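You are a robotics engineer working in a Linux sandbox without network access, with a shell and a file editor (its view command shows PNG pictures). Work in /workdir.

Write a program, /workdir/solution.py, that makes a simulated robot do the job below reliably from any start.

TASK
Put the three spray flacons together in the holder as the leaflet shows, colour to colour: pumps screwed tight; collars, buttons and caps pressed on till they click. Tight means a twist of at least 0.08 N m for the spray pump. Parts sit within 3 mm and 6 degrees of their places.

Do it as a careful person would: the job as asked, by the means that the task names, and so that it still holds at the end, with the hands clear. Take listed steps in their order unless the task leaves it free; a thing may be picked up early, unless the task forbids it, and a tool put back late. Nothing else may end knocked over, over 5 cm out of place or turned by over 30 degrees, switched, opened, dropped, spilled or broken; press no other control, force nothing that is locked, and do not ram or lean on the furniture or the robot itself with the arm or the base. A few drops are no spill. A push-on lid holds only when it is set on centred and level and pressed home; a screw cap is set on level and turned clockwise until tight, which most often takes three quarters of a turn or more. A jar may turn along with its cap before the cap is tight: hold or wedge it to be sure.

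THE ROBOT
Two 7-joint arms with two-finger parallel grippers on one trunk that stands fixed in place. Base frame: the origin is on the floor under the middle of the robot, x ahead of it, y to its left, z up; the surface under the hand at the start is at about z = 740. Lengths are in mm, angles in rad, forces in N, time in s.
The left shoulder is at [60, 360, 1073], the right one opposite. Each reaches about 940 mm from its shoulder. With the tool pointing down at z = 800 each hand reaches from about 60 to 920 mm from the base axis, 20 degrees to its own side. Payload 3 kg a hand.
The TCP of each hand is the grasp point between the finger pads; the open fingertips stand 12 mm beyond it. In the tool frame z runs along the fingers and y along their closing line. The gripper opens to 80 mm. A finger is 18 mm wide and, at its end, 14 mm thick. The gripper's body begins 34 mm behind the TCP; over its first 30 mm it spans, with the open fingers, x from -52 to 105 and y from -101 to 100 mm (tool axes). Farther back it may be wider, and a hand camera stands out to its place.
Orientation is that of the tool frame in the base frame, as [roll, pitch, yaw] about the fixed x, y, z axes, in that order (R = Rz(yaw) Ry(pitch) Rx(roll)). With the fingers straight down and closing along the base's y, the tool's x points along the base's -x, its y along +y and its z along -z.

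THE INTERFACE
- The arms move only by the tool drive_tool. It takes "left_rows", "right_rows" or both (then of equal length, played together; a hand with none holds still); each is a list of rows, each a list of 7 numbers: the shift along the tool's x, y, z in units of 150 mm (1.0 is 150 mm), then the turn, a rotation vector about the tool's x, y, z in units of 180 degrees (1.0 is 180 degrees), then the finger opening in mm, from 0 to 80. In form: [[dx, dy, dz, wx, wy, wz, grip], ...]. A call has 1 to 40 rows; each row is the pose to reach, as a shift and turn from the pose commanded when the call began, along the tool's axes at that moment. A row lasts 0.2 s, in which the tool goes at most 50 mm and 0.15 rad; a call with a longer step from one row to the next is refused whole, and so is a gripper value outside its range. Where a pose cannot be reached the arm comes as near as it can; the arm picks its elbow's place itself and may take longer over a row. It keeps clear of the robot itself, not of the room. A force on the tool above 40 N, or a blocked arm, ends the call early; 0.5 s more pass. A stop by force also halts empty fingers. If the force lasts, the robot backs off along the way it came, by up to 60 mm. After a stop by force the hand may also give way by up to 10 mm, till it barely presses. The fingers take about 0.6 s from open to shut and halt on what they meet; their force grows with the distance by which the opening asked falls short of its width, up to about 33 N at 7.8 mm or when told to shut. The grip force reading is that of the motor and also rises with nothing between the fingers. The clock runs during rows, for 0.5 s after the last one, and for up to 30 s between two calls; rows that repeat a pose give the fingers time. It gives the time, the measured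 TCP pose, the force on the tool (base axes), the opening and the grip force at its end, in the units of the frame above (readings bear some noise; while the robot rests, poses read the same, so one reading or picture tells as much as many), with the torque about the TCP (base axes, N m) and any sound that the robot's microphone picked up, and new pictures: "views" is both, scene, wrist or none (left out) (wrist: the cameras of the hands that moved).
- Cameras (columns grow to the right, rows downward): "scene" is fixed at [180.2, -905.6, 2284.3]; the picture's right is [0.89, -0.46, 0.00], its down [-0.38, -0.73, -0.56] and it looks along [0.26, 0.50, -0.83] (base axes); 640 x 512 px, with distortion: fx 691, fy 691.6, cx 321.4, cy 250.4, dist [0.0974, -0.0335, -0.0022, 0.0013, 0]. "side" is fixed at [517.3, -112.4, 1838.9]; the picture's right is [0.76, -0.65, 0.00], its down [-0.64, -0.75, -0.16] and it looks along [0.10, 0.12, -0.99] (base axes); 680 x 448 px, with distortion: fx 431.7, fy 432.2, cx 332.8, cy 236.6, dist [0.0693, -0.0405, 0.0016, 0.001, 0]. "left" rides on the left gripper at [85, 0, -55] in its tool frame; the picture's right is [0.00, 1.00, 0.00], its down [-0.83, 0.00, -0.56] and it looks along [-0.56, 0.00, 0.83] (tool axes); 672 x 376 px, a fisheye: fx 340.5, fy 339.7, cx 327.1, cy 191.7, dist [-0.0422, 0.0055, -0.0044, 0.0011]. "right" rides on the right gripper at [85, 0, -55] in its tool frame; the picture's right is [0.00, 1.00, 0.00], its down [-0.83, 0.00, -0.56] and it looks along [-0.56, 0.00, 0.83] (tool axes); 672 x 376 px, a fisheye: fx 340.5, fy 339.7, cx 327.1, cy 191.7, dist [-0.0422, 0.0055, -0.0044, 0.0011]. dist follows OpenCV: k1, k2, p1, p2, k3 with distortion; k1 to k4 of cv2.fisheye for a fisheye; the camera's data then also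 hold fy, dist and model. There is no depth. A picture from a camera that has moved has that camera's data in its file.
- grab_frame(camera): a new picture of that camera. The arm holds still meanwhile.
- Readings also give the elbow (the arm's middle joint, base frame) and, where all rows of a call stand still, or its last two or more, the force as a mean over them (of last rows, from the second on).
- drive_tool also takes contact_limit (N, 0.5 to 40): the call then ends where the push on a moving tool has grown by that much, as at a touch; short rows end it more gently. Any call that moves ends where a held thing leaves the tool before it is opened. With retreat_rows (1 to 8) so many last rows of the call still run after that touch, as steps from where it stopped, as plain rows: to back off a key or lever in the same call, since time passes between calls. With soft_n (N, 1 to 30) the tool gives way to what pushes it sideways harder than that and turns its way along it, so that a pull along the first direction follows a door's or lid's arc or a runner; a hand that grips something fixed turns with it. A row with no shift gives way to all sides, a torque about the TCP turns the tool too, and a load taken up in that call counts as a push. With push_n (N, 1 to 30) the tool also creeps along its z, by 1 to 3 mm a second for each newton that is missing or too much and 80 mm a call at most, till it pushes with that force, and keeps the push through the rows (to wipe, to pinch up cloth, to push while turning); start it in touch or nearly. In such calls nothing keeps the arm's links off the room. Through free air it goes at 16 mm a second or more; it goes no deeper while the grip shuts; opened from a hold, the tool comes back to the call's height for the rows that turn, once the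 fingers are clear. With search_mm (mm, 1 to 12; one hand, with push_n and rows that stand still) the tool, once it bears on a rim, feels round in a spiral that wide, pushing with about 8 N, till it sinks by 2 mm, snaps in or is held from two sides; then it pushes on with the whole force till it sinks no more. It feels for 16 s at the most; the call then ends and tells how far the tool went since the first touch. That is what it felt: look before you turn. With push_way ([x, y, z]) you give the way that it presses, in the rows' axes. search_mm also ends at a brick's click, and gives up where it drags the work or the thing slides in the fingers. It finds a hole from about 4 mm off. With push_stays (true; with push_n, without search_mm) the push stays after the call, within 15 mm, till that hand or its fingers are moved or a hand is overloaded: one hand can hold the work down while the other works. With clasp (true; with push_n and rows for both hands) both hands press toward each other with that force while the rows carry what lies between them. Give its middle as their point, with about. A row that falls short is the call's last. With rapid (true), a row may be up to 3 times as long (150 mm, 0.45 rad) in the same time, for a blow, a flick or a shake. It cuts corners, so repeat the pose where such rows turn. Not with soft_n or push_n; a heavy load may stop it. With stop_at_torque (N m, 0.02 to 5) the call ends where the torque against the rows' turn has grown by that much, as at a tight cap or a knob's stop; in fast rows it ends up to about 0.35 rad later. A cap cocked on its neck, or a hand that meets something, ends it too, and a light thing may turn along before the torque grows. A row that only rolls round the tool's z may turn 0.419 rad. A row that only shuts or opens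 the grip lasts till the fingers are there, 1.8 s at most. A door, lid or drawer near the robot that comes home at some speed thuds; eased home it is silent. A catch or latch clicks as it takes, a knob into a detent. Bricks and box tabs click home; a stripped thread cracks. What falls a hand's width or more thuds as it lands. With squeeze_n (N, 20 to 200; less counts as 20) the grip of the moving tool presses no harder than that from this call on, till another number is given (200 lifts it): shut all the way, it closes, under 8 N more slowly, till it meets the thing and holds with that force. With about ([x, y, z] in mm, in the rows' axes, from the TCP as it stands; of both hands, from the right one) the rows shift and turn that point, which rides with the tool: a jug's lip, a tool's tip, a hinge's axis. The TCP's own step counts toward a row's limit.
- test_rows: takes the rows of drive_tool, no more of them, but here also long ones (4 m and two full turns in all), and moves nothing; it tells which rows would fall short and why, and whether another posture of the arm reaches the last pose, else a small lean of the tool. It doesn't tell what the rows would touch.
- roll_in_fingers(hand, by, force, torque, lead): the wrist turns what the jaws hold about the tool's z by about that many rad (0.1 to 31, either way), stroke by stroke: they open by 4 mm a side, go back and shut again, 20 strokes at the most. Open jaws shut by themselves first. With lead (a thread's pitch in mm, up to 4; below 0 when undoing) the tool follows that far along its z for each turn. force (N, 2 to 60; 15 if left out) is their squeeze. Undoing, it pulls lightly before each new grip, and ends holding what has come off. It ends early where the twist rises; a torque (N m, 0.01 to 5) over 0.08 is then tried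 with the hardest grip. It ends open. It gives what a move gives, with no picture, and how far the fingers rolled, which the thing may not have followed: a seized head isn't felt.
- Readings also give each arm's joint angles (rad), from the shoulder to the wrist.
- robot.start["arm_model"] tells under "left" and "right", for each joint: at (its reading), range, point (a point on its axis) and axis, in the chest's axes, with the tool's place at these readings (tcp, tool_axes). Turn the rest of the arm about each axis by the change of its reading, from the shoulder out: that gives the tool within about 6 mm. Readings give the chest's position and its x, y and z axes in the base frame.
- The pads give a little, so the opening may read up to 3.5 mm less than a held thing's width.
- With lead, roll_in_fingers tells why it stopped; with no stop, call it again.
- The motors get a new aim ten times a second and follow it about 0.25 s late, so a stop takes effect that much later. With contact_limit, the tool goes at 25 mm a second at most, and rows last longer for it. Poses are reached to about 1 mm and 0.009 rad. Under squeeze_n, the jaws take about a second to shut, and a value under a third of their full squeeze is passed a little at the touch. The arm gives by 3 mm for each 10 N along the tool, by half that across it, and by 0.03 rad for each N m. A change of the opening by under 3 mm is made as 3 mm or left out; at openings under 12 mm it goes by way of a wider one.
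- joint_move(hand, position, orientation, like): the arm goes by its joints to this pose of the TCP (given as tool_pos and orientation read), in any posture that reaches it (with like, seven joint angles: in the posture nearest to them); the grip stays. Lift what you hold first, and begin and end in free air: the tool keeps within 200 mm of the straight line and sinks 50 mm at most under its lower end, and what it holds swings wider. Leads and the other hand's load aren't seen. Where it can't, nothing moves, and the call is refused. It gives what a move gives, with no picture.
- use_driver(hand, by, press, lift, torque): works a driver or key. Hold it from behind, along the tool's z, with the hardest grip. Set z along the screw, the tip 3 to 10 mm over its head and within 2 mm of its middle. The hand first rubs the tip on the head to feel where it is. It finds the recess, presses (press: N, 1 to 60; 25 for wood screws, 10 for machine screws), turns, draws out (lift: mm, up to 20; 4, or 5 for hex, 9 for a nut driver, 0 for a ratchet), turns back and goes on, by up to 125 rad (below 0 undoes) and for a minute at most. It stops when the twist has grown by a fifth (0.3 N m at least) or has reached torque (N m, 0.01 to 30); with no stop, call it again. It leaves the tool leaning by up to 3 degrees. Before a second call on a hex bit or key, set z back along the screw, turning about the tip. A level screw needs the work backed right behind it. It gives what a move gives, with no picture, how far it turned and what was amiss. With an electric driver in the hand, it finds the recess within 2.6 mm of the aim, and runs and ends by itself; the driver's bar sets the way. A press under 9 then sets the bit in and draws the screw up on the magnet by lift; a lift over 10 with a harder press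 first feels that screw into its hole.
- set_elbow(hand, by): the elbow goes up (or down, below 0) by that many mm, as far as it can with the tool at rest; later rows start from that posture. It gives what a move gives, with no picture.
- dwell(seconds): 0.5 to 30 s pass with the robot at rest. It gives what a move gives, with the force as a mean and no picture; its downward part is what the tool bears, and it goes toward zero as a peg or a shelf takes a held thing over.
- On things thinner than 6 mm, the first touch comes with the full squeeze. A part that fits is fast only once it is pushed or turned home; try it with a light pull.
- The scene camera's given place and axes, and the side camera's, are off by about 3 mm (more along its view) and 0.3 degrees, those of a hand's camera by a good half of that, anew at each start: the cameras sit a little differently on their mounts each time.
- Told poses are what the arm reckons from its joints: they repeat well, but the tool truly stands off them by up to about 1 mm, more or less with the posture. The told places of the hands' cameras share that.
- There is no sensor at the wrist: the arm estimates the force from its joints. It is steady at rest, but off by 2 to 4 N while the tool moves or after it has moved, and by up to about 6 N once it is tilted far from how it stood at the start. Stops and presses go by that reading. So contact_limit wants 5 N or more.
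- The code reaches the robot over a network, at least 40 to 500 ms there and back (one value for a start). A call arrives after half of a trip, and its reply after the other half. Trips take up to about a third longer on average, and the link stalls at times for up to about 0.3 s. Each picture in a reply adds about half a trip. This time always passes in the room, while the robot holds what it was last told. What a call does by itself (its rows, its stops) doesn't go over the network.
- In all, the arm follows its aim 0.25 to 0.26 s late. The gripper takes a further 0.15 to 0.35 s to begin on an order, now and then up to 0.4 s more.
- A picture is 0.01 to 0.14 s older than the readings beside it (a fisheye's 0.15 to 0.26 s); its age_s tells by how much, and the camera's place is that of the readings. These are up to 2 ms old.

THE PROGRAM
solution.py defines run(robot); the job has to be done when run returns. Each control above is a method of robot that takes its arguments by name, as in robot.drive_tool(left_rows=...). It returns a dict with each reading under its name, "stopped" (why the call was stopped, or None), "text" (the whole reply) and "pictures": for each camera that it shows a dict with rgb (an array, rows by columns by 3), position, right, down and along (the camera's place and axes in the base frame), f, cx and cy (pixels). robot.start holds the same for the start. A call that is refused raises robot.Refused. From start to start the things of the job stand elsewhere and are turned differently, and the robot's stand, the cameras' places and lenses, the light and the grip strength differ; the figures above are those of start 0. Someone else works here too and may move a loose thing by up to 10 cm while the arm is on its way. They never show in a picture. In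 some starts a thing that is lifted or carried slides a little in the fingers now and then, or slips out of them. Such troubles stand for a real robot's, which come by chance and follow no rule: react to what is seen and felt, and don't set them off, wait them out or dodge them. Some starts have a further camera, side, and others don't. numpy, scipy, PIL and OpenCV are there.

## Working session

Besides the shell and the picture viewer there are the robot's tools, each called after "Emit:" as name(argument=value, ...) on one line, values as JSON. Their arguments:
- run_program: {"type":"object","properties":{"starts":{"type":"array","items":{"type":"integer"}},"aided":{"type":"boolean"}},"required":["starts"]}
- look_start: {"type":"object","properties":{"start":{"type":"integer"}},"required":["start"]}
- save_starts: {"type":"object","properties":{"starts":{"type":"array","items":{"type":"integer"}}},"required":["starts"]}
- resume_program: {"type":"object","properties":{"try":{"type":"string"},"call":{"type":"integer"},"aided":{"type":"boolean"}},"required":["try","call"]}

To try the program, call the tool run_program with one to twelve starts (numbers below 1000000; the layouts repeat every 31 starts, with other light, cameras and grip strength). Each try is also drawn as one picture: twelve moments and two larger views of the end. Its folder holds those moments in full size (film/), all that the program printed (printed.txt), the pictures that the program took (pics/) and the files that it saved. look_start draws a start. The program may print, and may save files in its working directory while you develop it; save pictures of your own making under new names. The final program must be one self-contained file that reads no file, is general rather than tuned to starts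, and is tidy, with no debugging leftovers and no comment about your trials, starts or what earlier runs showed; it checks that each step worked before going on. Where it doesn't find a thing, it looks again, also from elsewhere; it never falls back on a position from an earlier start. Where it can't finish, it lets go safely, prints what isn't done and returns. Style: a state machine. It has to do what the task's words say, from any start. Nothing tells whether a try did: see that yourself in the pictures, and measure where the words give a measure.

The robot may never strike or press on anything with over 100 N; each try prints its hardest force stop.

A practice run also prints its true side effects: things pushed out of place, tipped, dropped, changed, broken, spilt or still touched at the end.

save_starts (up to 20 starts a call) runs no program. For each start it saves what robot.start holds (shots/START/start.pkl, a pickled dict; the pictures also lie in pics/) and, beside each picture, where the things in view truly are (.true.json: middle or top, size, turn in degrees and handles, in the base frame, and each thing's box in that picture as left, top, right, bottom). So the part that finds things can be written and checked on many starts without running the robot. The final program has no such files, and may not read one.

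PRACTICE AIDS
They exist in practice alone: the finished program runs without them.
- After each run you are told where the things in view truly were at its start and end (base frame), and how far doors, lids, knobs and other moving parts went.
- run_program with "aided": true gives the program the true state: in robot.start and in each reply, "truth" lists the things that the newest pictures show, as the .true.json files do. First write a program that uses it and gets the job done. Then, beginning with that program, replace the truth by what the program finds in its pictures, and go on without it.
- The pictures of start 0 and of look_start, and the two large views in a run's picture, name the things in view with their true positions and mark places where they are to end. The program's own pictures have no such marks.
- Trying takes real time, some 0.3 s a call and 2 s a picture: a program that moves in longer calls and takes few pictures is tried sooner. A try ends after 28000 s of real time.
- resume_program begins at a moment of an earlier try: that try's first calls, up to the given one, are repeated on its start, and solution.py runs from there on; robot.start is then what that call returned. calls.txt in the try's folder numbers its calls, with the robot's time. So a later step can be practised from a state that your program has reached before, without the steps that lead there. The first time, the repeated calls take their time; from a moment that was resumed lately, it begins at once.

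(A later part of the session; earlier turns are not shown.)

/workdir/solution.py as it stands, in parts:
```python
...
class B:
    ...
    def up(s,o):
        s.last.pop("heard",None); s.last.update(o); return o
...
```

```bash
cd /workdir; mkdir -p src
cat > build.py <<'E'
import glob,sys
parts=[open(f).read().strip('\n') for f in sorted(glob.glob('/workdir/src/*.py'))+sys.argv[1:]]
open('/workdir/solution.py','w').write('\n\n\n'.join(parts)+'\n')
if len(sys.argv)==1: open('/workdir/tmp/sol.py','w').write('\n\n\n'.join(parts)+'\n')
E
cat > src/00_head.py <<'E'
"""Put three spray flacons together in their holder, in the leaflet's order.

Lengths are in mm and angles in rad. A tool pose is (x, y, z, yaw, tilt): the
jaws always close along a level line, yaw is the way the hand camera looks, and
a positive tilt lowers the camera's side of the hand.
"""
from dataclasses import dataclass, field, replace

import cv2
import numpy as np
from scipy.spatial.transform import Rotation

DEG = np.pi / 180
UP = np.array([0.0, 0.0, 1.0])
TABLE = 740.0


class Trouble(Exception):
    """A step did not go as planned; the job looks again and goes on from there."""
E
cat > src/10_geometry.py <<'E'
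# ---------------------------------------------------------------- geometry

def unit(v):
    return v / (np.linalg.norm(v, axis=-1, keepdims=True) + 1e-12)


def dot(a, b):
    return np.sum(a * b, axis=-1)


def wrap(angle, period=2 * np.pi):
    return (angle + period / 2) % period - period / 2


def heading(yaw):
    return np.stack([np.cos(yaw), np.sin(yaw), np.zeros_like(yaw, dtype=float)], -1)


def bearing(v):
    return np.arctan2(v[..., 1], v[..., 0])


def turn(rotvec):
    return Rotation.from_rotvec(rotvec).as_matrix()


def tool_axes(pose):
    """The tool's x, y and z as columns, for one pose or an array of them."""
    ahead, tilt = heading(pose[..., 3]), pose[..., 4:5]
    return np.stack([-ahead * np.cos(tilt) - UP * np.sin(tilt),
                     np.cross(UP, ahead),
                     ahead * np.sin(tilt) - UP * np.cos(tilt)], -1)


def shifted(pose, shift):
    return pose + np.r_[shift, 0.0, 0.0]


def between(a, b, step=10.0, angle=4 * DEG):
    """Poses from a to b, both included."""
    n = max(np.linalg.norm(b[:3] - a[:3]) / step, np.abs(b[3:] - a[3:]).max() / angle, 1)
    return np.linspace(a, b, int(np.ceil(n)) + 1)


def densely(waypoints):
    return np.vstack([waypoints[:1]] + [between(a, b)[1:] for a, b in zip(waypoints, waypoints[1:])])


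def grid(xs, ys, zs):
    return np.stack(np.meshgrid(xs, ys, zs, indexing='ij'), -1).reshape(-1, 3).astype(float)


def ring(radius, z, count=32):
    return radius * heading(np.arange(count) * 2 * np.pi / count) + z * UP
E
cat > src/20_arm.py <<'E'
# ---------------------------------------------------------------- arms

UPPER_ARM, FOREARM, FOREARM_BEND = 326.6, 392.8, 12.1 * DEG
WRIST_OFFSET, TOOL_LENGTH = 88.0, 207.0
MAX_STRETCH = 709.0                 # shoulder to wrist, a little short of a straight arm
ROLL_MIDDLE, ROLL_PLAY = 45 * DEG, 150 * DEG
CAMERA = np.array([85.0, 0.0, -55.0])
FINGERTIP, FINGER_HALF_WIDTH = 12.0, 9.0
OPEN = 80.0


class Arm:
    """One arm: what it can reach, and its moves."""

    def __init__(self, robot, name):
        self.robot, self.name = robot, name
        self.side = 1 if name == 'left' else -1
        self.shoulder = np.add(robot.start['chest position'], robot.start['arm_model'][name]['point'][1])
        self.opening = OPEN
        self.camera_shift = np.zeros(3)
        self.read(robot.start)

    def read(self, reply):
        name = self.name
        self.place = np.array(reply[name + '_tool_pos'], float)
        self.axes = Rotation.from_euler('xyz', reply[name + '_orientation']).as_matrix()
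        self.force = np.array(reply[name + '_wrist_force'], float)
        self.width = reply[name + '_grip_width']
        self.joints = np.array(reply[name + '_joint angles'], float)
        self.heard = str(reply.get('heard', ''))
        self.stopped = reply['stopped']

    @property
    def pose(self):
        yaw = bearing(self.axes[:, 1]) - np.pi / 2
        return np.r_[self.place, yaw, np.arctan2(self.axes[:, 2] @ heading(yaw), -self.axes[2, 2])]

    def posture(self, poses):
        """The wrist's place, its bend and sway, and the hand's roll, with the elbow up."""
        axes = tool_axes(poses)
        along = axes[..., 2]
        flange = poses[..., :3] - TOOL_LENGTH * along - self.shoulder
        lead = heading(bearing(flange))
        for _ in range(4):
            wrist = flange - WRIST_OFFSET * lead
            span, out = np.linalg.norm(wrist, axis=-1), heading(bearing(wrist))
            inner = np.arccos(np.minimum((FOREARM ** 2 + span ** 2 - UPPER_ARM ** 2) / (2 * FOREARM * span), 1))
            pitch = (np.arcsin(wrist[..., 2] / span) - inner - FOREARM_BEND)[..., None]
            forearm = out * np.cos(pitch) + UP * np.sin(pitch)
            lead = unit(forearm - dot(forearm, along)[..., None] * along)
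        sway = np.arctan2(dot(along, np.cross(UP, out)), dot(along, out * np.sin(pitch) - UP * np.cos(pitch)))
        roll = np.arctan2(-dot(lead, axes[..., 1]), -dot(lead, axes[..., 0]))
        middle = -self.side * ROLL_MIDDLE
        return wrist + self.shoulder, np.arccos(dot(forearm, along)), sway, wrap(roll - middle) + middle

    def strain(self, poses):
        """How awkward the poses are: near 0 if easy, infinite if out of reach."""
        wrist, bend, sway, roll = self.posture(poses)
        span = np.linalg.norm(wrist - self.shoulder, axis=-1)
        roll = np.abs(roll + self.side * ROLL_MIDDLE)
        strain = (np.maximum(span - 675, 0) / 25) ** 2 + (np.maximum(0.6 - bend, 0) / 0.3) ** 2 \
            + (sway / (70 * DEG)) ** 2 + (np.maximum(roll - 70 * DEG, 0) / (90 * DEG)) ** 2
        fine = (span < MAX_STRETCH) & (bend > 0.2) & (np.abs(sway) < 75 * DEG) & (roll < ROLL_PLAY)
        return np.where(fine, strain, np.inf)

    def drawn_in(self, pose, span=MAX_STRETCH - 2):
        """The pose, moved toward the shoulder as far as is needed to reach it."""
        for _ in range(3):
            wrist = self.posture(pose)[0] - self.shoulder
            pose = shifted(pose, -max(np.linalg.norm(wrist) - span, 0) * heading(bearing(wrist)))
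        return pose

    def unwound(self, goal):
        """The goal with the yaw that the last joint can turn to from where it is."""
        now = self.pose
        swing = wrap(bearing(goal[:3] - self.shoulder) - bearing(now[:3] - self.shoulder))
        expected = now[3] + swing + self.posture(goal)[3] - self.side * self.joints[6]
        return np.r_[goal[:3], expected + wrap(goal[3] - expected), goal[4]]

    def drive(self, rows, **options):
        self.read(self.robot.drive_tool(**{self.name + '_rows': rows}, **options))

    def rows(self, poses):
        shifts = (poses[:, :3] - self.place) @ self.axes / 150
        turns = Rotation.from_matrix(self.axes.T @ tool_axes(poses)).as_rotvec() / np.pi
        return np.c_[shifts, turns, np.full(len(poses), self.opening)].tolist()

    def follow(self, waypoints, step=42.0, **options):
        """Go through the waypoints, gently at both ends. True if nothing stopped the hand."""
        path = densely(np.vstack([self.pose, waypoints]))
        moves = np.diff(path, axis=0)
        effort = np.r_[0, np.cumsum(np.maximum(np.linalg.norm(moves[:, :3], axis=1) / step,
                                               np.linalg.norm(moves[:, 3:], axis=1) / 0.13) + 1e-9)]
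        easing = [0.3, 0.7] if effort[-1] > 0.4 else []
        strides = np.array(easing + [1.0] * max(int(np.ceil(effort[-1])) - 1, 1) + easing[::-1])
        marks = np.cumsum(strides) / strides.sum() * effort[-1]
        poses = np.stack([np.interp(marks, effort, column) for column in path.T], -1)
        for stretch in np.array_split(poses, int(np.ceil(len(poses) / 22))):
            self.drive(self.rows(np.vstack([stretch, stretch[-1]])), **options)
            if self.stopped:
                return False
        return True

    def miss(self, goal):
        return np.linalg.norm(goal[:3] - self.place), np.abs(wrap(goal[3:] - self.pose[3:])).max()

    def near(self, goal):
        """The goal with its yaw counted from the present one."""
        yaw = self.pose[3]
        return np.r_[goal[:3], yaw + wrap(goal[3] - yaw), goal[4]]

    def move(self, goal, step=42.0, within=3.0, **options):
        """A straight move through free air, corrected until the tool is that near the goal."""
        for _ in range(4):
            if not self.follow([self.near(goal)], step, **options):
                raise Trouble(f'the {self.name} hand was stopped: {self.stopped}')
            distance, angle = self.miss(goal)
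            if distance < within and angle < 0.02:
                return
        if distance > 3.0 or angle > 0.03:
            raise Trouble(f'the {self.name} hand did not get where it was sent')

    def grip(self, opening, **options):
        self.opening = float(np.clip(opening, 0, OPEN))
        self.drive([[0.0] * 6 + [self.opening]], **options)

    def park(self):
        """Fold away high on the arm's own side, in a known posture."""
        self.read(self.robot.joint_move(hand=self.name, position=[400.0, self.side * 490.0, 1060.0],
                                        orientation=[np.pi, 0.0, np.pi],
                                        like=[-0.36, -0.45, 0.0, 2.55, 0.0, 1.05, -0.36]))
E
cat > exp/c1.py <<'E'
import pickle, time
def view_pose(arm,target,dist,yaw,tilt):
    q=np.r_[0,0,0,yaw,tilt]; R=tool_axes(q)
    q[:3]=np.array(target)-R@np.array([-0.5592,0,0.829])*dist-R@CAMERA
    return q
def run(robot):
    np.set_printoptions(precision=2,suppress=True,linewidth=200)
    arms=[Arm(robot,n) for n in('left','right')]; truth=robot.start['truth']; log=[]
    def go(arm,q,tag,z=900):
        if not np.isfinite(arm.strain(q)): q=arm.drawn_in(q)
        if not np.isfinite(arm.strain(q)): print('skip',tag,q); return
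        q=arm.unwound(q); a=arm.pose
        if np.linalg.norm(a[:2]-q[:2])<70 and abs(a[3]-q[3])<0.1: z=0
        z=max(z,a[2],q[2])
        ok=arm.follow([np.r_[a[:2],z,a[3:]],np.r_[q[:2],z,q[3:]],q])
        m=arm.miss(q); w,bend,sway,roll=arm.posture(q)
        if not ok or m[0]>3 or m[1]>0.03: print('MISS',tag,m,arm.stopped,q,arm.joints)
        o=robot.grab_frame(camera=arm.name); p0=arm.place; arm.read(o)
        log.append(dict(tag=tag,hand=arm.name,goal=q,place=arm.place,axes=arm.axes,joints=arm.joints,width=arm.width,pred=(bend,sway,roll),miss=m,drift=arm.place-p0,pic=o['pictures'][arm.name]))
    for a in arms: a.park(); print(a.joints)
    H=[t for t in truth if t['name']=='flacon holder'][0]['centre']
    for a in arms:
        for x,y,tilt in((520,430,-5),(720,430,-15),(720,130,-15),(520,130,-5)):
            go(a,np.array([x,a.side*y,1030,0,tilt*DEG]),'survey')
        c=np.array([H[0],H[1],766.]); c=a.drawn_in(np.r_[c[:2],870,0,0],690)[:3]; az=bearing(c-a.shoulder)
        for r in(100,10,-80,-170):
            go(a,np.r_[c,az+a.side*r*DEG,0],'holder')
        seen=set()
        for t in truth:
            kind=t['name'].split()[-1]; c=np.array(t['centre'])
            if kind=='holder' or (kind in('flacon','pump'))!=(a.side>0): continue
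            if kind in seen and kind!='cap' and t['tilt']==0: continue
            seen.add(kind)
            if kind=='pump': c[2]=820
            az=bearing(c-a.shoulder); far=np.linalg.norm((c-a.shoulder)[:2])
            tilt=np.clip((far-770)/3,0,30)*DEG
            for s in(-30,30):
                q=np.r_[c+[0,0,max(10,{'flacon':17}.get(kind,0))],az,tilt]; R=tool_axes(q)
                go(a,shifted(q,45*UP-30*R[:,2]+s*R[:,1]),t['name'])
        a.follow([np.r_[a.pose[:2],950,a.pose[3:]]]); a.park()
    pickle.dump(dict(log=log,truth=truth),open('data.pkl','wb'))
E
python3 build.py exp/c1.py
```

```text
(no output)
```

Emit:
run_program(starts=[6,9,25,3], aided=true)

```text
start 6: the program crashed; ended at 7 s after 4 calls; force stops 0; side effects: none; picture: runs/015_start6/film.png
truly, at the start (base frame, mm): flacon holder middle [712.0, -11.0, 753.0], turned 142.0 degrees; red flacon middle [740.0, 317.0, 783.0], turned 96.0 degrees; green flacon middle [621.0, 340.0, 783.0], turned 126.0 degrees; blue flacon middle [657.0, 185.0, 783.0], turned -44.0 degrees; spray pump middle [802.0, 329.0, 790.0], turned -89.0 degrees; gold collar middle [544.0, -268.0, 748.0], turned 142.0 degrees; black push button middle [836.0, -171.0, 746.0], turned 172.0 degrees; red flacon cap middle [810.0, -331.0, 761.0], turned -167.0 degrees; spray pump middle [803.0, 259.0, 790.0], turned -89.0 degrees; gold collar middle [641.0, -437.0, 754.0], turned -69.0 degrees; black push button middle [855.0, -218.0, 747.0], turned -71.0 degrees; green flacon cap middle [589.0, -332.0, 761.0], turned -71.0 degrees; spray pump middle [804.0, 189.0, 790.0], turned -89.0 degrees; gold collar middle [734.0, -418.0, 754.0], turned 25.0 degrees; black push button middle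 [800.0, -472.0, 747.0], turned 82.0 degrees; blue flacon cap middle [731.0, -266.0, 761.0], turned 120.0 degrees
truly, at the end (base frame, mm): flacon holder middle [712.0, -11.0, 753.0], turned 142.0 degrees; red flacon middle [740.0, 317.0, 783.0], turned 96.0 degrees; green flacon middle [621.0, 340.0, 783.0], turned 126.0 degrees; blue flacon middle [657.0, 185.0, 783.0], turned -44.0 degrees; spray pump middle [802.0, 329.0, 790.0], turned -89.0 degrees; gold collar middle [544.0, -268.0, 748.0], turned 142.0 degrees; black push button middle [836.0, -171.0, 746.0], turned 172.0 degrees; red flacon cap middle [810.0, -331.0, 761.0], turned -167.0 degrees; spray pump middle [803.0, 259.0, 790.0], turned -89.0 degrees; gold collar middle [641.0, -437.0, 754.0], turned -69.0 degrees; black push button middle [855.0, -218.0, 747.0], turned -71.0 degrees; green flacon cap middle [589.0, -332.0, 761.0], turned -71.0 degrees; spray pump middle [804.0, 189.0, 790.0], turned -89.0 degrees; gold collar middle [734.0, -418.0, 754.0], turned 25.0 degrees; black push button middle [800.0, -472.0, 747.0], turned 82.0 degrees; blue flacon cap middle [731.0, -266.0, 761.0], turned 120.0 degrees
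[-0.38 -0.56  0.01  2.65  0.01  1.05 -0.37]
[-0.39 -0.56  0.02  2.65  0.01  1.06 -0.38]
Traceback (most recent call last):
  File "solution.py", line 234, in run
    go(a,np.array([x,a.side*y,1030,0,tilt*DEG]),'survey')
    ~~^^^^^^^^^^^^^^^^^^^^^^^^^^^^^^^^^^^^^^^^^^^^^^^^^^^
  File "solution.py", line 228, in go
    o=robot.grab_frame(camera=arm.name); p0=arm.place; arm.read(o)
                                                       ~~~~~~~~^^^
  File "solution.py", line 102, in read
    self.place = np.array(reply[name + '_tool_pos'], float)
                          ~~~~~^^^^^^^^^^^^^^^^^^^^
KeyError: 'left_tool_pos'

start 9: the program crashed; ended at 8 s after 4 calls; force stops 0; side effects: none; picture: runs/015_start9/film.png
truly, at the start (base frame, mm): flacon holder middle [668.0, 145.0, 753.0], turned 123.0 degrees; red flacon middle [709.0, 509.0, 783.0], turned 135.0 degrees; green flacon middle [670.0, 426.0, 783.0], turned 4.0 degrees; blue flacon middle [647.0, 353.0, 783.0], turned -32.0 degrees; spray pump middle [774.0, 544.0, 790.0], turned -75.0 degrees; gold collar middle [635.0, -279.0, 754.0], turned -137.0 degrees; black push button middle [611.0, -138.0, 753.0], turned -130.0 degrees; red flacon cap middle [706.0, -26.0, 755.0], turned 13.0 degrees; spray pump middle [792.0, 476.0, 790.0], turned -75.0 degrees; gold collar middle [740.0, -289.0, 754.0], turned 33.0 degrees; black push button middle [596.0, -280.0, 753.0], turned 71.0 degrees; green flacon cap middle [677.0, -179.0, 761.0], turned -115.0 degrees; spray pump middle [810.0, 409.0, 790.0], turned -75.0 degrees; gold collar middle [545.0, -215.0, 748.0], turned -103.0 degrees; black push button middle [546.0, -59.0, 747.0], turned 170.0 degrees; blue flacon cap middle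 [833.0, -27.0, 755.0], turned 0.0 degrees
truly, at the end (base frame, mm): flacon holder middle [668.0, 145.0, 753.0], turned 123.0 degrees; red flacon middle [709.0, 509.0, 783.0], turned 135.0 degrees; green flacon middle [670.0, 426.0, 783.0], turned 4.0 degrees; blue flacon middle [647.0, 353.0, 783.0], turned -32.0 degrees; spray pump middle [774.0, 544.0, 790.0], turned -75.0 degrees; gold collar middle [635.0, -279.0, 754.0], turned -137.0 degrees; black push button middle [611.0, -138.0, 753.0], turned -130.0 degrees; red flacon cap middle [706.0, -26.0, 755.0], turned 13.0 degrees; spray pump middle [792.0, 476.0, 790.0], turned -75.0 degrees; gold collar middle [740.0, -289.0, 754.0], turned 33.0 degrees; black push button middle [596.0, -280.0, 753.0], turned 71.0 degrees; green flacon cap middle [677.0, -179.0, 761.0], turned -115.0 degrees; spray pump middle [810.0, 409.0, 790.0], turned -75.0 degrees; gold collar middle [545.0, -215.0, 748.0], turned -103.0 degrees; black push button middle [546.0, -59.0, 747.0], turned 170.0 degrees; blue flacon cap middle [833.0, -27.0, 755.0], turned 0.0 degrees
[-0.38 -0.56  0.02  2.65  0.01  1.06 -0.37]
[-0.39 -0.56  0.02  2.65  0.01  1.05 -0.38]
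Traceback (most recent call last):
  File "solution.py", line 234, in run
    go(a,np.array([x,a.side*y,1030,0,tilt*DEG]),'survey')
    ~~^^^^^^^^^^^^^^^^^^^^^^^^^^^^^^^^^^^^^^^^^^^^^^^^^^^
  File "solution.py", line 228, in go
    o=robot.grab_frame(camera=arm.name); p0=arm.place; arm.read(o)
                                                       ~~~~~~~~^^^
  File "solution.py", line 102, in read
    self.place = np.array(reply[name + '_tool_pos'], float)
                          ~~~~~^^^^^^^^^^^^^^^^^^^^
KeyError: 'left_tool_pos'

start 25: the program crashed; ended at 8 s after 4 calls; force stops 0; side effects: none; picture: runs/015_start25/film.png
truly, at the start (base frame, mm): flacon holder middle [686.0, 37.0, 753.0], turned 130.0 degrees; red flacon middle [616.0, 364.0, 783.0], turned 75.0 degrees; green flacon middle [733.0, 241.0, 783.0], turned 152.0 degrees; blue flacon middle [742.0, 328.0, 783.0], turned -76.0 degrees; spray pump middle [806.0, 391.0, 790.0], turned -88.0 degrees; gold collar middle [857.0, -132.0, 748.0], turned -145.0 degrees; black push button middle [536.0, -170.0, 746.0], turned 78.0 degrees; red flacon cap middle [711.0, -322.0, 761.0], turned 122.0 degrees; spray pump middle [808.0, 321.0, 790.0], turned -88.0 degrees; gold collar middle [598.0, -306.0, 754.0], turned -6.0 degrees; black push button middle [546.0, -338.0, 747.0], turned 65.0 degrees; green flacon cap middle [683.0, -452.0, 755.0], turned -68.0 degrees; spray pump middle [810.0, 251.0, 790.0], turned -88.0 degrees; gold collar middle [766.0, -235.0, 754.0], turned -124.0 degrees; black push button middle [581.0, -264.0, 753.0], turned 121.0 degrees; blue flacon cap middle [817.0, -183.0, 761.0], turned 160.0 degrees
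truly, at the end (base frame, mm): flacon holder middle [686.0, 37.0, 753.0], turned 130.0 degrees; red flacon middle [616.0, 364.0, 783.0], turned 75.0 degrees; green flacon middle [733.0, 241.0, 783.0], turned 152.0 degrees; blue flacon middle [742.0, 328.0, 783.0], turned -76.0 degrees; spray pump middle [806.0, 391.0, 790.0], turned -88.0 degrees; gold collar middle [857.0, -132.0, 748.0], turned -145.0 degrees; black push button middle [536.0, -170.0, 746.0], turned 78.0 degrees; red flacon cap middle [711.0, -322.0, 761.0], turned 122.0 degrees; spray pump middle [808.0, 321.0, 790.0], turned -88.0 degrees; gold collar middle [598.0, -306.0, 754.0], turned -6.0 degrees; black push button middle [546.0, -338.0, 747.0], turned 65.0 degrees; green flacon cap middle [683.0, -452.0, 755.0], turned -68.0 degrees; spray pump middle [810.0, 251.0, 790.0], turned -88.0 degrees; gold collar middle [766.0, -235.0, 754.0], turned -124.0 degrees; black push button middle [581.0, -264.0, 753.0], turned 121.0 degrees; blue flacon cap middle [817.0, -183.0, 761.0], turned 160.0 degrees
[-0.38 -0.56  0.02  2.65  0.01  1.06 -0.37]
[-0.39 -0.56  0.02  2.65  0.01  1.05 -0.38]
Traceback (most recent call last):
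  File "solution.py", line 234, in run
    go(a,np.array([x,a.side*y,1030,0,tilt*DEG]),'survey')
    ~~^^^^^^^^^^^^^^^^^^^^^^^^^^^^^^^^^^^^^^^^^^^^^^^^^^^
  File "solution.py", line 228, in go
    o=robot.grab_frame(camera=arm.name); p0=arm.place; arm.read(o)
                                                       ~~~~~~~~^^^
  File "solution.py", line 102, in read
    self.place = np.array(reply[name + '_tool_pos'], float)
                          ~~~~~^^^^^^^^^^^^^^^^^^^^
KeyError: 'left_tool_pos'

start 3: the program crashed; ended at 7 s after 4 calls; force stops 0; side effects: none; picture: runs/015_start3/film.png
truly, at the start (base frame, mm): flacon holder middle [775.0, 11.0, 753.0], turned 94.0 degrees; red flacon middle [698.0, 337.0, 783.0], turned -176.0 degrees; green flacon middle [770.0, 410.0, 783.0], turned 3.0 degrees; blue flacon middle [771.0, 306.0, 783.0], turned 16.0 degrees; spray pump middle [861.0, 378.0, 790.0], turned -93.0 degrees; gold collar middle [773.0, -179.0, 748.0], turned 17.0 degrees; black push button middle [746.0, -347.0, 753.0], turned 165.0 degrees; red flacon cap middle [798.0, -408.0, 761.0], turned 98.0 degrees; spray pump middle [857.0, 309.0, 790.0], turned -93.0 degrees; gold collar middle [908.0, -176.0, 748.0], turned 154.0 degrees; black push button middle [782.0, -469.0, 747.0], turned 169.0 degrees; green flacon cap middle [642.0, -395.0, 761.0], turned 154.0 degrees; spray pump middle [853.0, 239.0, 790.0], turned -93.0 degrees; gold collar middle [811.0, -326.0, 754.0], turned -146.0 degrees; black push button middle [697.0, -473.0, 747.0], turned -35.0 degrees; blue flacon cap middle [824.0, -274.0, 761.0], turned -99.0 degrees
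truly, at the end (base frame, mm): flacon holder middle [775.0, 11.0, 753.0], turned 94.0 degrees; red flacon middle [698.0, 337.0, 783.0], turned -176.0 degrees; green flacon middle [770.0, 410.0, 783.0], turned 3.0 degrees; blue flacon middle [771.0, 306.0, 783.0], turned 16.0 degrees; spray pump middle [861.0, 378.0, 790.0], turned -93.0 degrees; gold collar middle [773.0, -179.0, 748.0], turned 17.0 degrees; black push button middle [746.0, -347.0, 753.0], turned 165.0 degrees; red flacon cap middle [798.0, -408.0, 761.0], turned 98.0 degrees; spray pump middle [857.0, 309.0, 790.0], turned -93.0 degrees; gold collar middle [908.0, -176.0, 748.0], turned 154.0 degrees; black push button middle [782.0, -469.0, 747.0], turned 169.0 degrees; green flacon cap middle [642.0, -395.0, 761.0], turned 154.0 degrees; spray pump middle [853.0, 239.0, 790.0], turned -93.0 degrees; gold collar middle [811.0, -326.0, 754.0], turned -146.0 degrees; black push button middle [697.0, -473.0, 747.0], turned -35.0 degrees; blue flacon cap middle [824.0, -274.0, 761.0], turned -99.0 degrees
[-0.38 -0.56  0.02  2.65  0.01  1.05 -0.38]
[-0.39 -0.56  0.02  2.65  0.02  1.06 -0.38]
Traceback (most recent call last):
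  File "solution.py", line 234, in run
    go(a,np.array([x,a.side*y,1030,0,tilt*DEG]),'survey')
    ~~^^^^^^^^^^^^^^^^^^^^^^^^^^^^^^^^^^^^^^^^^^^^^^^^^^^
  File "solution.py", line 228, in go
    o=robot.grab_frame(camera=arm.name); p0=arm.place; arm.read(o)
                                                       ~~~~~~~~^^^
  File "solution.py", line 102, in read
    self.place = np.array(reply[name + '_tool_pos'], float)
                          ~~~~~^^^^^^^^^^^^^^^^^^^^
KeyError: 'left_tool_pos'
```

```bash
cd /workdir; ls runs; ls runs/015*/ | head
```

```text
003_start7
004_start0
005_start1
006_start1
007_start1
008_start1
009_start1
010_start1
011_start1
012_start1
013_start1
014_start1
015_start25
015_start3
015_start6
015_start9
runs/015_start25/:
calls.txt
film
film.png
pics
printed.txt
solution.py

runs/015_start3/:
calls.txt
```

```bash
cd /workdir && ls -la . src exp tmp && cat build.py && cat src/*.py
```

```text
.:
total 56
drwxr-xr-x  9 agent agent  4096 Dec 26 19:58 .
drwxr-xr-x 22 root  root   4096 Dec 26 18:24 ..
-rw-r--r--  1 agent agent   264 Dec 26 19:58 build.py
drwxr-xr-x  2 agent agent  4096 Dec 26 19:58 exp
drwxr-xr-x  2 agent agent  4096 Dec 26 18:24 pics
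drwxr-xr-x 18 agent agent  4096 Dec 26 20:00 runs
drwxr-xr-x 37 agent agent  4096 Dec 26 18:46 shots
-rw-r--r--  1 agent agent 11201 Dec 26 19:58 solution.py
drwxr-xr-x  2 agent agent  4096 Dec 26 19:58 src
drwxr-xr-x  3 agent agent  4096 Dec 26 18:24 start0
drwxr-xr-x  2 agent agent  4096 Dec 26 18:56 tmp

exp:
total 48
drwxr-xr-x 2 agent agent 4096 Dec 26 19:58 .
drwxr-xr-x 9 agent agent 4096 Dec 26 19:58 ..
-rw-r--r-- 1 agent agent 2367 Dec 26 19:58 c1.py
-rw-r--r-- 1 agent agent 1415 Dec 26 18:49 e1.py
-rw-r--r-- 1 agent agent 1309 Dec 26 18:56 e2.py
-rw-r--r-- 1 agent agent  615 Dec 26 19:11 e3.py
-rw-r--r-- 1 agent agent 1130 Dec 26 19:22 e4.py
-rw-r--r-- 1 agent agent  871 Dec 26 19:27 e5.py
-rw-r--r-- 1 agent agent 1341 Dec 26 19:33 e6.py
-rw-r--r-- 1 agent agent 1234 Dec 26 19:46 e7.py
-rw-r--r-- 1 agent agent 1062 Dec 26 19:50 e8.py
-rw-r--r-- 1 agent agent 2974 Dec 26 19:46 lib.py

src:
total 24
drwxr-xr-x 2 agent agent 4096 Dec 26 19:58 .
drwxr-xr-x 9 agent agent 4096 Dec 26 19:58 ..
-rw-r--r-- 1 agent agent  596 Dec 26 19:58 00_head.py
-rw-r--r-- 1 agent agent 1522 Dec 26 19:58 10_geometry.py
-rw-r--r-- 1 agent agent 6710 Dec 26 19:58 20_arm.py

tmp:
total 14312
drwxr-xr-x 2 agent agent    4096 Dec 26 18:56 .
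drwxr-xr-x 9 agent agent    4096 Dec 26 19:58 ..
-rw-r--r-- 1 agent agent 2941959 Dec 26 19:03 a.png
-rw-r--r-- 1 agent agent 3256558 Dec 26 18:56 b.png
-rw-r--r-- 1 agent agent 1429743 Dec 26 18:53 c.png
-rw-r--r-- 1 agent agent 2898257 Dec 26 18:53 d.png
-rw-r--r-- 1 agent agent    1661 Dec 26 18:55 dev.py
-rw-r--r-- 1 agent agent     620 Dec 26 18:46 dump.py
-rw-r--r-- 1 agent agent 1183761 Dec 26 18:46 leaf.png
-rw-r--r-- 1 agent agent 2893231 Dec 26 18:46 m.png
-rw-r--r-- 1 agent agent    1080 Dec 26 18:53 mont.py
-rw-r--r-- 1 agent agent     904 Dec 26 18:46 stat.py
-rw-r--r-- 1 agent agent     259 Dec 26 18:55 t1.py
-rw-r--r-- 1 agent agent     816 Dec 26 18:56 t2.py
import glob,sys
parts=[open(f).read().strip('\n') for f in sorted(glob.glob('/workdir/src/*.py'))+sys.argv[1:]]
open('/workdir/solution.py','w').write('\n\n\n'.join(parts)+'\n')
if len(sys.argv)==1: open('/workdir/tmp/sol.py','w').write('\n\n\n'.join(parts)+'\n')
"""Put three spray flacons together in their holder, in the leaflet's order.

Lengths are in mm and angles in rad. A tool pose is (x, y, z, yaw, tilt): the
jaws always close along a level line, yaw is the way the hand camera looks, and
a positive tilt lowers the camera's side of the hand.
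"""
from dataclasses import dataclass, field, replace

import cv2
import numpy as np
from scipy.spatial.transform import Rotation

DEG = np.pi / 180
UP = np.array([0.0, 0.0, 1.0])
TABLE = 740.0


class Trouble(Exception):
    """A step did not go as planned; the job looks again and goes on from there."""
# ---------------------------------------------------------------- geometry

def unit(v):
    return v / (np.linalg.norm(v, axis=-1, keepdims=True) + 1e-12)


def dot(a, b):
    return np.sum(a * b, axis=-1)


def wrap(angle, period=2 * np.pi):
    return (angle + period / 2) % period - period / 2


def heading(yaw):
    return np.stack([np.cos(yaw), np.sin(yaw), np.zeros_like(yaw, dtype=float)], -1)


def bearing(v):
    return np.arctan2(v[..., 1], v[..., 0])


def turn(rotvec):
    return Rotation.from_rotvec(rotvec).as_matrix()


def tool_axes(pose):
    """The tool's x, y and z as columns, for one pose or an array of them."""
    ahead, tilt = heading(pose[..., 3]), pose[..., 4:5]
    return np.stack([-ahead * np.cos(tilt) - UP * np.sin(tilt),
                     np.cross(UP, ahead),
                     ahead * np.sin(tilt) - UP * np.cos(tilt)], -1)


def shifted(pose, shift):
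    return pose + np.r_[shift, 0.0, 0.0]


def between(a, b, step=10.0, angle=4 * DEG):
    """Poses from a to b, both included."""
    n = max(np.linalg.norm(b[:3] - a[:3]) / step, np.abs(b[3:] - a[3:]).max() / angle, 1)
    return np.linspace(a, b, int(np.ceil(n)) + 1)


def densely(waypoints):
    return np.vstack([waypoints[:1]] + [between(a, b)[1:] for a, b in zip(waypoints, waypoints[1:])])


def grid(xs, ys, zs):
    return np.stack(np.meshgrid(xs, ys, zs, indexing='ij'), -1).reshape(-1, 3).astype(float)


def ring(radius, z, count=32):
    return radius * heading(np.arange(count) * 2 * np.pi / count) + z * UP
# ---------------------------------------------------------------- arms

UPPER_ARM, FOREARM, FOREARM_BEND = 326.6, 392.8, 12.1 * DEG
WRIST_OFFSET, TOOL_LENGTH = 88.0, 207.0
MAX_STRETCH = 709.0                 # shoulder to wrist, a little short of a straight arm
ROLL_MIDDLE, ROLL_PLAY = 45 * DEG, 150 * DEG
CAMERA = np.array([85.0, 0.0, -55.0])
FINGERTIP, FINGER_HALF_WIDTH = 12.0, 9.0
OPEN = 80.0


class Arm:
    """One arm: what it can reach, and its moves."""

    def __init__(self, robot, name):
        self.robot, self.name = robot, name
        self.side = 1 if name == 'left' else -1
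        self.shoulder = np.add(robot.start['chest position'], robot.start['arm_model'][name]['point'][1])
        self.opening = OPEN
        self.camera_shift = np.zeros(3)
        self.read(robot.start)

    def read(self, reply):
        name = self.name
        self.place = np.array(reply[name + '_tool_pos'], float)
        self.axes = Rotation.from_euler('xyz', reply[name + '_orientation']).as_matrix()
        self.force = np.array(reply[name + '_wrist_force'], float)
        self.width = reply[name + '_grip_width']
        self.joints = np.array(reply[name + '_joint angles'], float)
        self.heard = str(reply.get('heard', ''))
        self.stopped = reply['stopped']

    @property
    def pose(self):
        yaw = bearing(self.axes[:, 1]) - np.pi / 2
        return np.r_[self.place, yaw, np.arctan2(self.axes[:, 2] @ heading(yaw), -self.axes[2, 2])]

    def posture(self, poses):
        """The wrist's place, its bend and sway, and the hand's roll, with the elbow up."""
        axes = tool_axes(poses)
        along = axes[..., 2]
        flange = poses[..., :3] - TOOL_LENGTH * along - self.shoulder
        lead = heading(bearing(flange))
        for _ in range(4):
            wrist = flange - WRIST_OFFSET * lead
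            span, out = np.linalg.norm(wrist, axis=-1), heading(bearing(wrist))
            inner = np.arccos(np.minimum((FOREARM ** 2 + span ** 2 - UPPER_ARM ** 2) / (2 * FOREARM * span), 1))
            pitch = (np.arcsin(wrist[..., 2] / span) - inner - FOREARM_BEND)[..., None]
            forearm = out * np.cos(pitch) + UP * np.sin(pitch)
            lead = unit(forearm - dot(forearm, along)[..., None] * along)
        sway = np.arctan2(dot(along, np.cross(UP, out)), dot(along, out * np.sin(pitch) - UP * np.cos(pitch)))
        roll = np.arctan2(-dot(lead, axes[..., 1]), -dot(lead, axes[..., 0]))
        middle = -self.side * ROLL_MIDDLE
        return wrist + self.shoulder, np.arccos(dot(forearm, along)), sway, wrap(roll - middle) + middle

    def strain(self, poses):
        """How awkward the poses are: near 0 if easy, infinite if out of reach."""
        wrist, bend, sway, roll = self.posture(poses)
        span = np.linalg.norm(wrist - self.shoulder, axis=-1)
        roll = np.abs(roll + self.side * ROLL_MIDDLE)
        strain = (np.maximum(span - 675, 0) / 25) ** 2 + (np.maximum(0.6 - bend, 0) / 0.3) ** 2 \
            + (sway / (70 * DEG)) ** 2 + (np.maximum(roll - 70 * DEG, 0) / (90 * DEG)) ** 2
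        fine = (span < MAX_STRETCH) & (bend > 0.2) & (np.abs(sway) < 75 * DEG) & (roll < ROLL_PLAY)
        return np.where(fine, strain, np.inf)

    def drawn_in(self, pose, span=MAX_STRETCH - 2):
        """The pose, moved toward the shoulder as far as is needed to reach it."""
        for _ in range(3):
            wrist = self.posture(pose)[0] - self.shoulder
            pose = shifted(pose, -max(np.linalg.norm(wrist) - span, 0) * heading(bearing(wrist)))
        return pose

    def unwound(self, goal):
        """The goal with the yaw that the last joint can turn to from where it is."""
        now = self.pose
        swing = wrap(bearing(goal[:3] - self.shoulder) - bearing(now[:3] - self.shoulder))
        expected = now[3] + swing + self.posture(goal)[3] - self.side * self.joints[6]
        return np.r_[goal[:3], expected + wrap(goal[3] - expected), goal[4]]

    def drive(self, rows, **options):
        self.read(self.robot.drive_tool(**{self.name + '_rows': rows}, **options))

    def rows(self, poses):
        shifts = (poses[:, :3] - self.place) @ self.axes / 150
        turns = Rotation.from_matrix(self.axes.T @ tool_axes(poses)).as_rotvec() / np.pi
        return np.c_[shifts, turns, np.full(len(poses), self.opening)].tolist()

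    def follow(self, waypoints, step=42.0, **options):
        """Go through the waypoints, gently at both ends. True if nothing stopped the hand."""
        path = densely(np.vstack([self.pose, waypoints]))
        moves = np.diff(path, axis=0)
        effort = np.r_[0, np.cumsum(np.maximum(np.linalg.norm(moves[:, :3], axis=1) / step,
                                               np.linalg.norm(moves[:, 3:], axis=1) / 0.13) + 1e-9)]
        easing = [0.3, 0.7] if effort[-1] > 0.4 else []
        strides = np.array(easing + [1.0] * max(int(np.ceil(effort[-1])) - 1, 1) + easing[::-1])
        marks = np.cumsum(strides) / strides.sum() * effort[-1]
        poses = np.stack([np.interp(marks, effort, column) for column in path.T], -1)
        for stretch in np.array_split(poses, int(np.ceil(len(poses) / 22))):
            self.drive(self.rows(np.vstack([stretch, stretch[-1]])), **options)
            if self.stopped:
                return False
        return True

    def miss(self, goal):
        return np.linalg.norm(goal[:3] - self.place), np.abs(wrap(goal[3:] - self.pose[3:])).max()

    def near(self, goal):
        """The goal with its yaw counted from the present one."""
        yaw = self.pose[3]
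        return np.r_[goal[:3], yaw + wrap(goal[3] - yaw), goal[4]]

    def move(self, goal, step=42.0, within=3.0, **options):
        """A straight move through free air, corrected until the tool is that near the goal."""
        for _ in range(4):
            if not self.follow([self.near(goal)], step, **options):
                raise Trouble(f'the {self.name} hand was stopped: {self.stopped}')
            distance, angle = self.miss(goal)
            if distance < within and angle < 0.02:
                return
        if distance > 3.0 or angle > 0.03:
            raise Trouble(f'the {self.name} hand did not get where it was sent')

    def grip(self, opening, **options):
        self.opening = float(np.clip(opening, 0, OPEN))
        self.drive([[0.0] * 6 + [self.opening]], **options)

    def park(self):
        """Fold away high on the arm's own side, in a known posture."""
        self.read(self.robot.joint_move(hand=self.name, position=[400.0, self.side * 490.0, 1060.0],
                                        orientation=[np.pi, 0.0, np.pi],
                                        like=[-0.36, -0.45, 0.0, 2.55, 0.0, 1.05, -0.36]))
```

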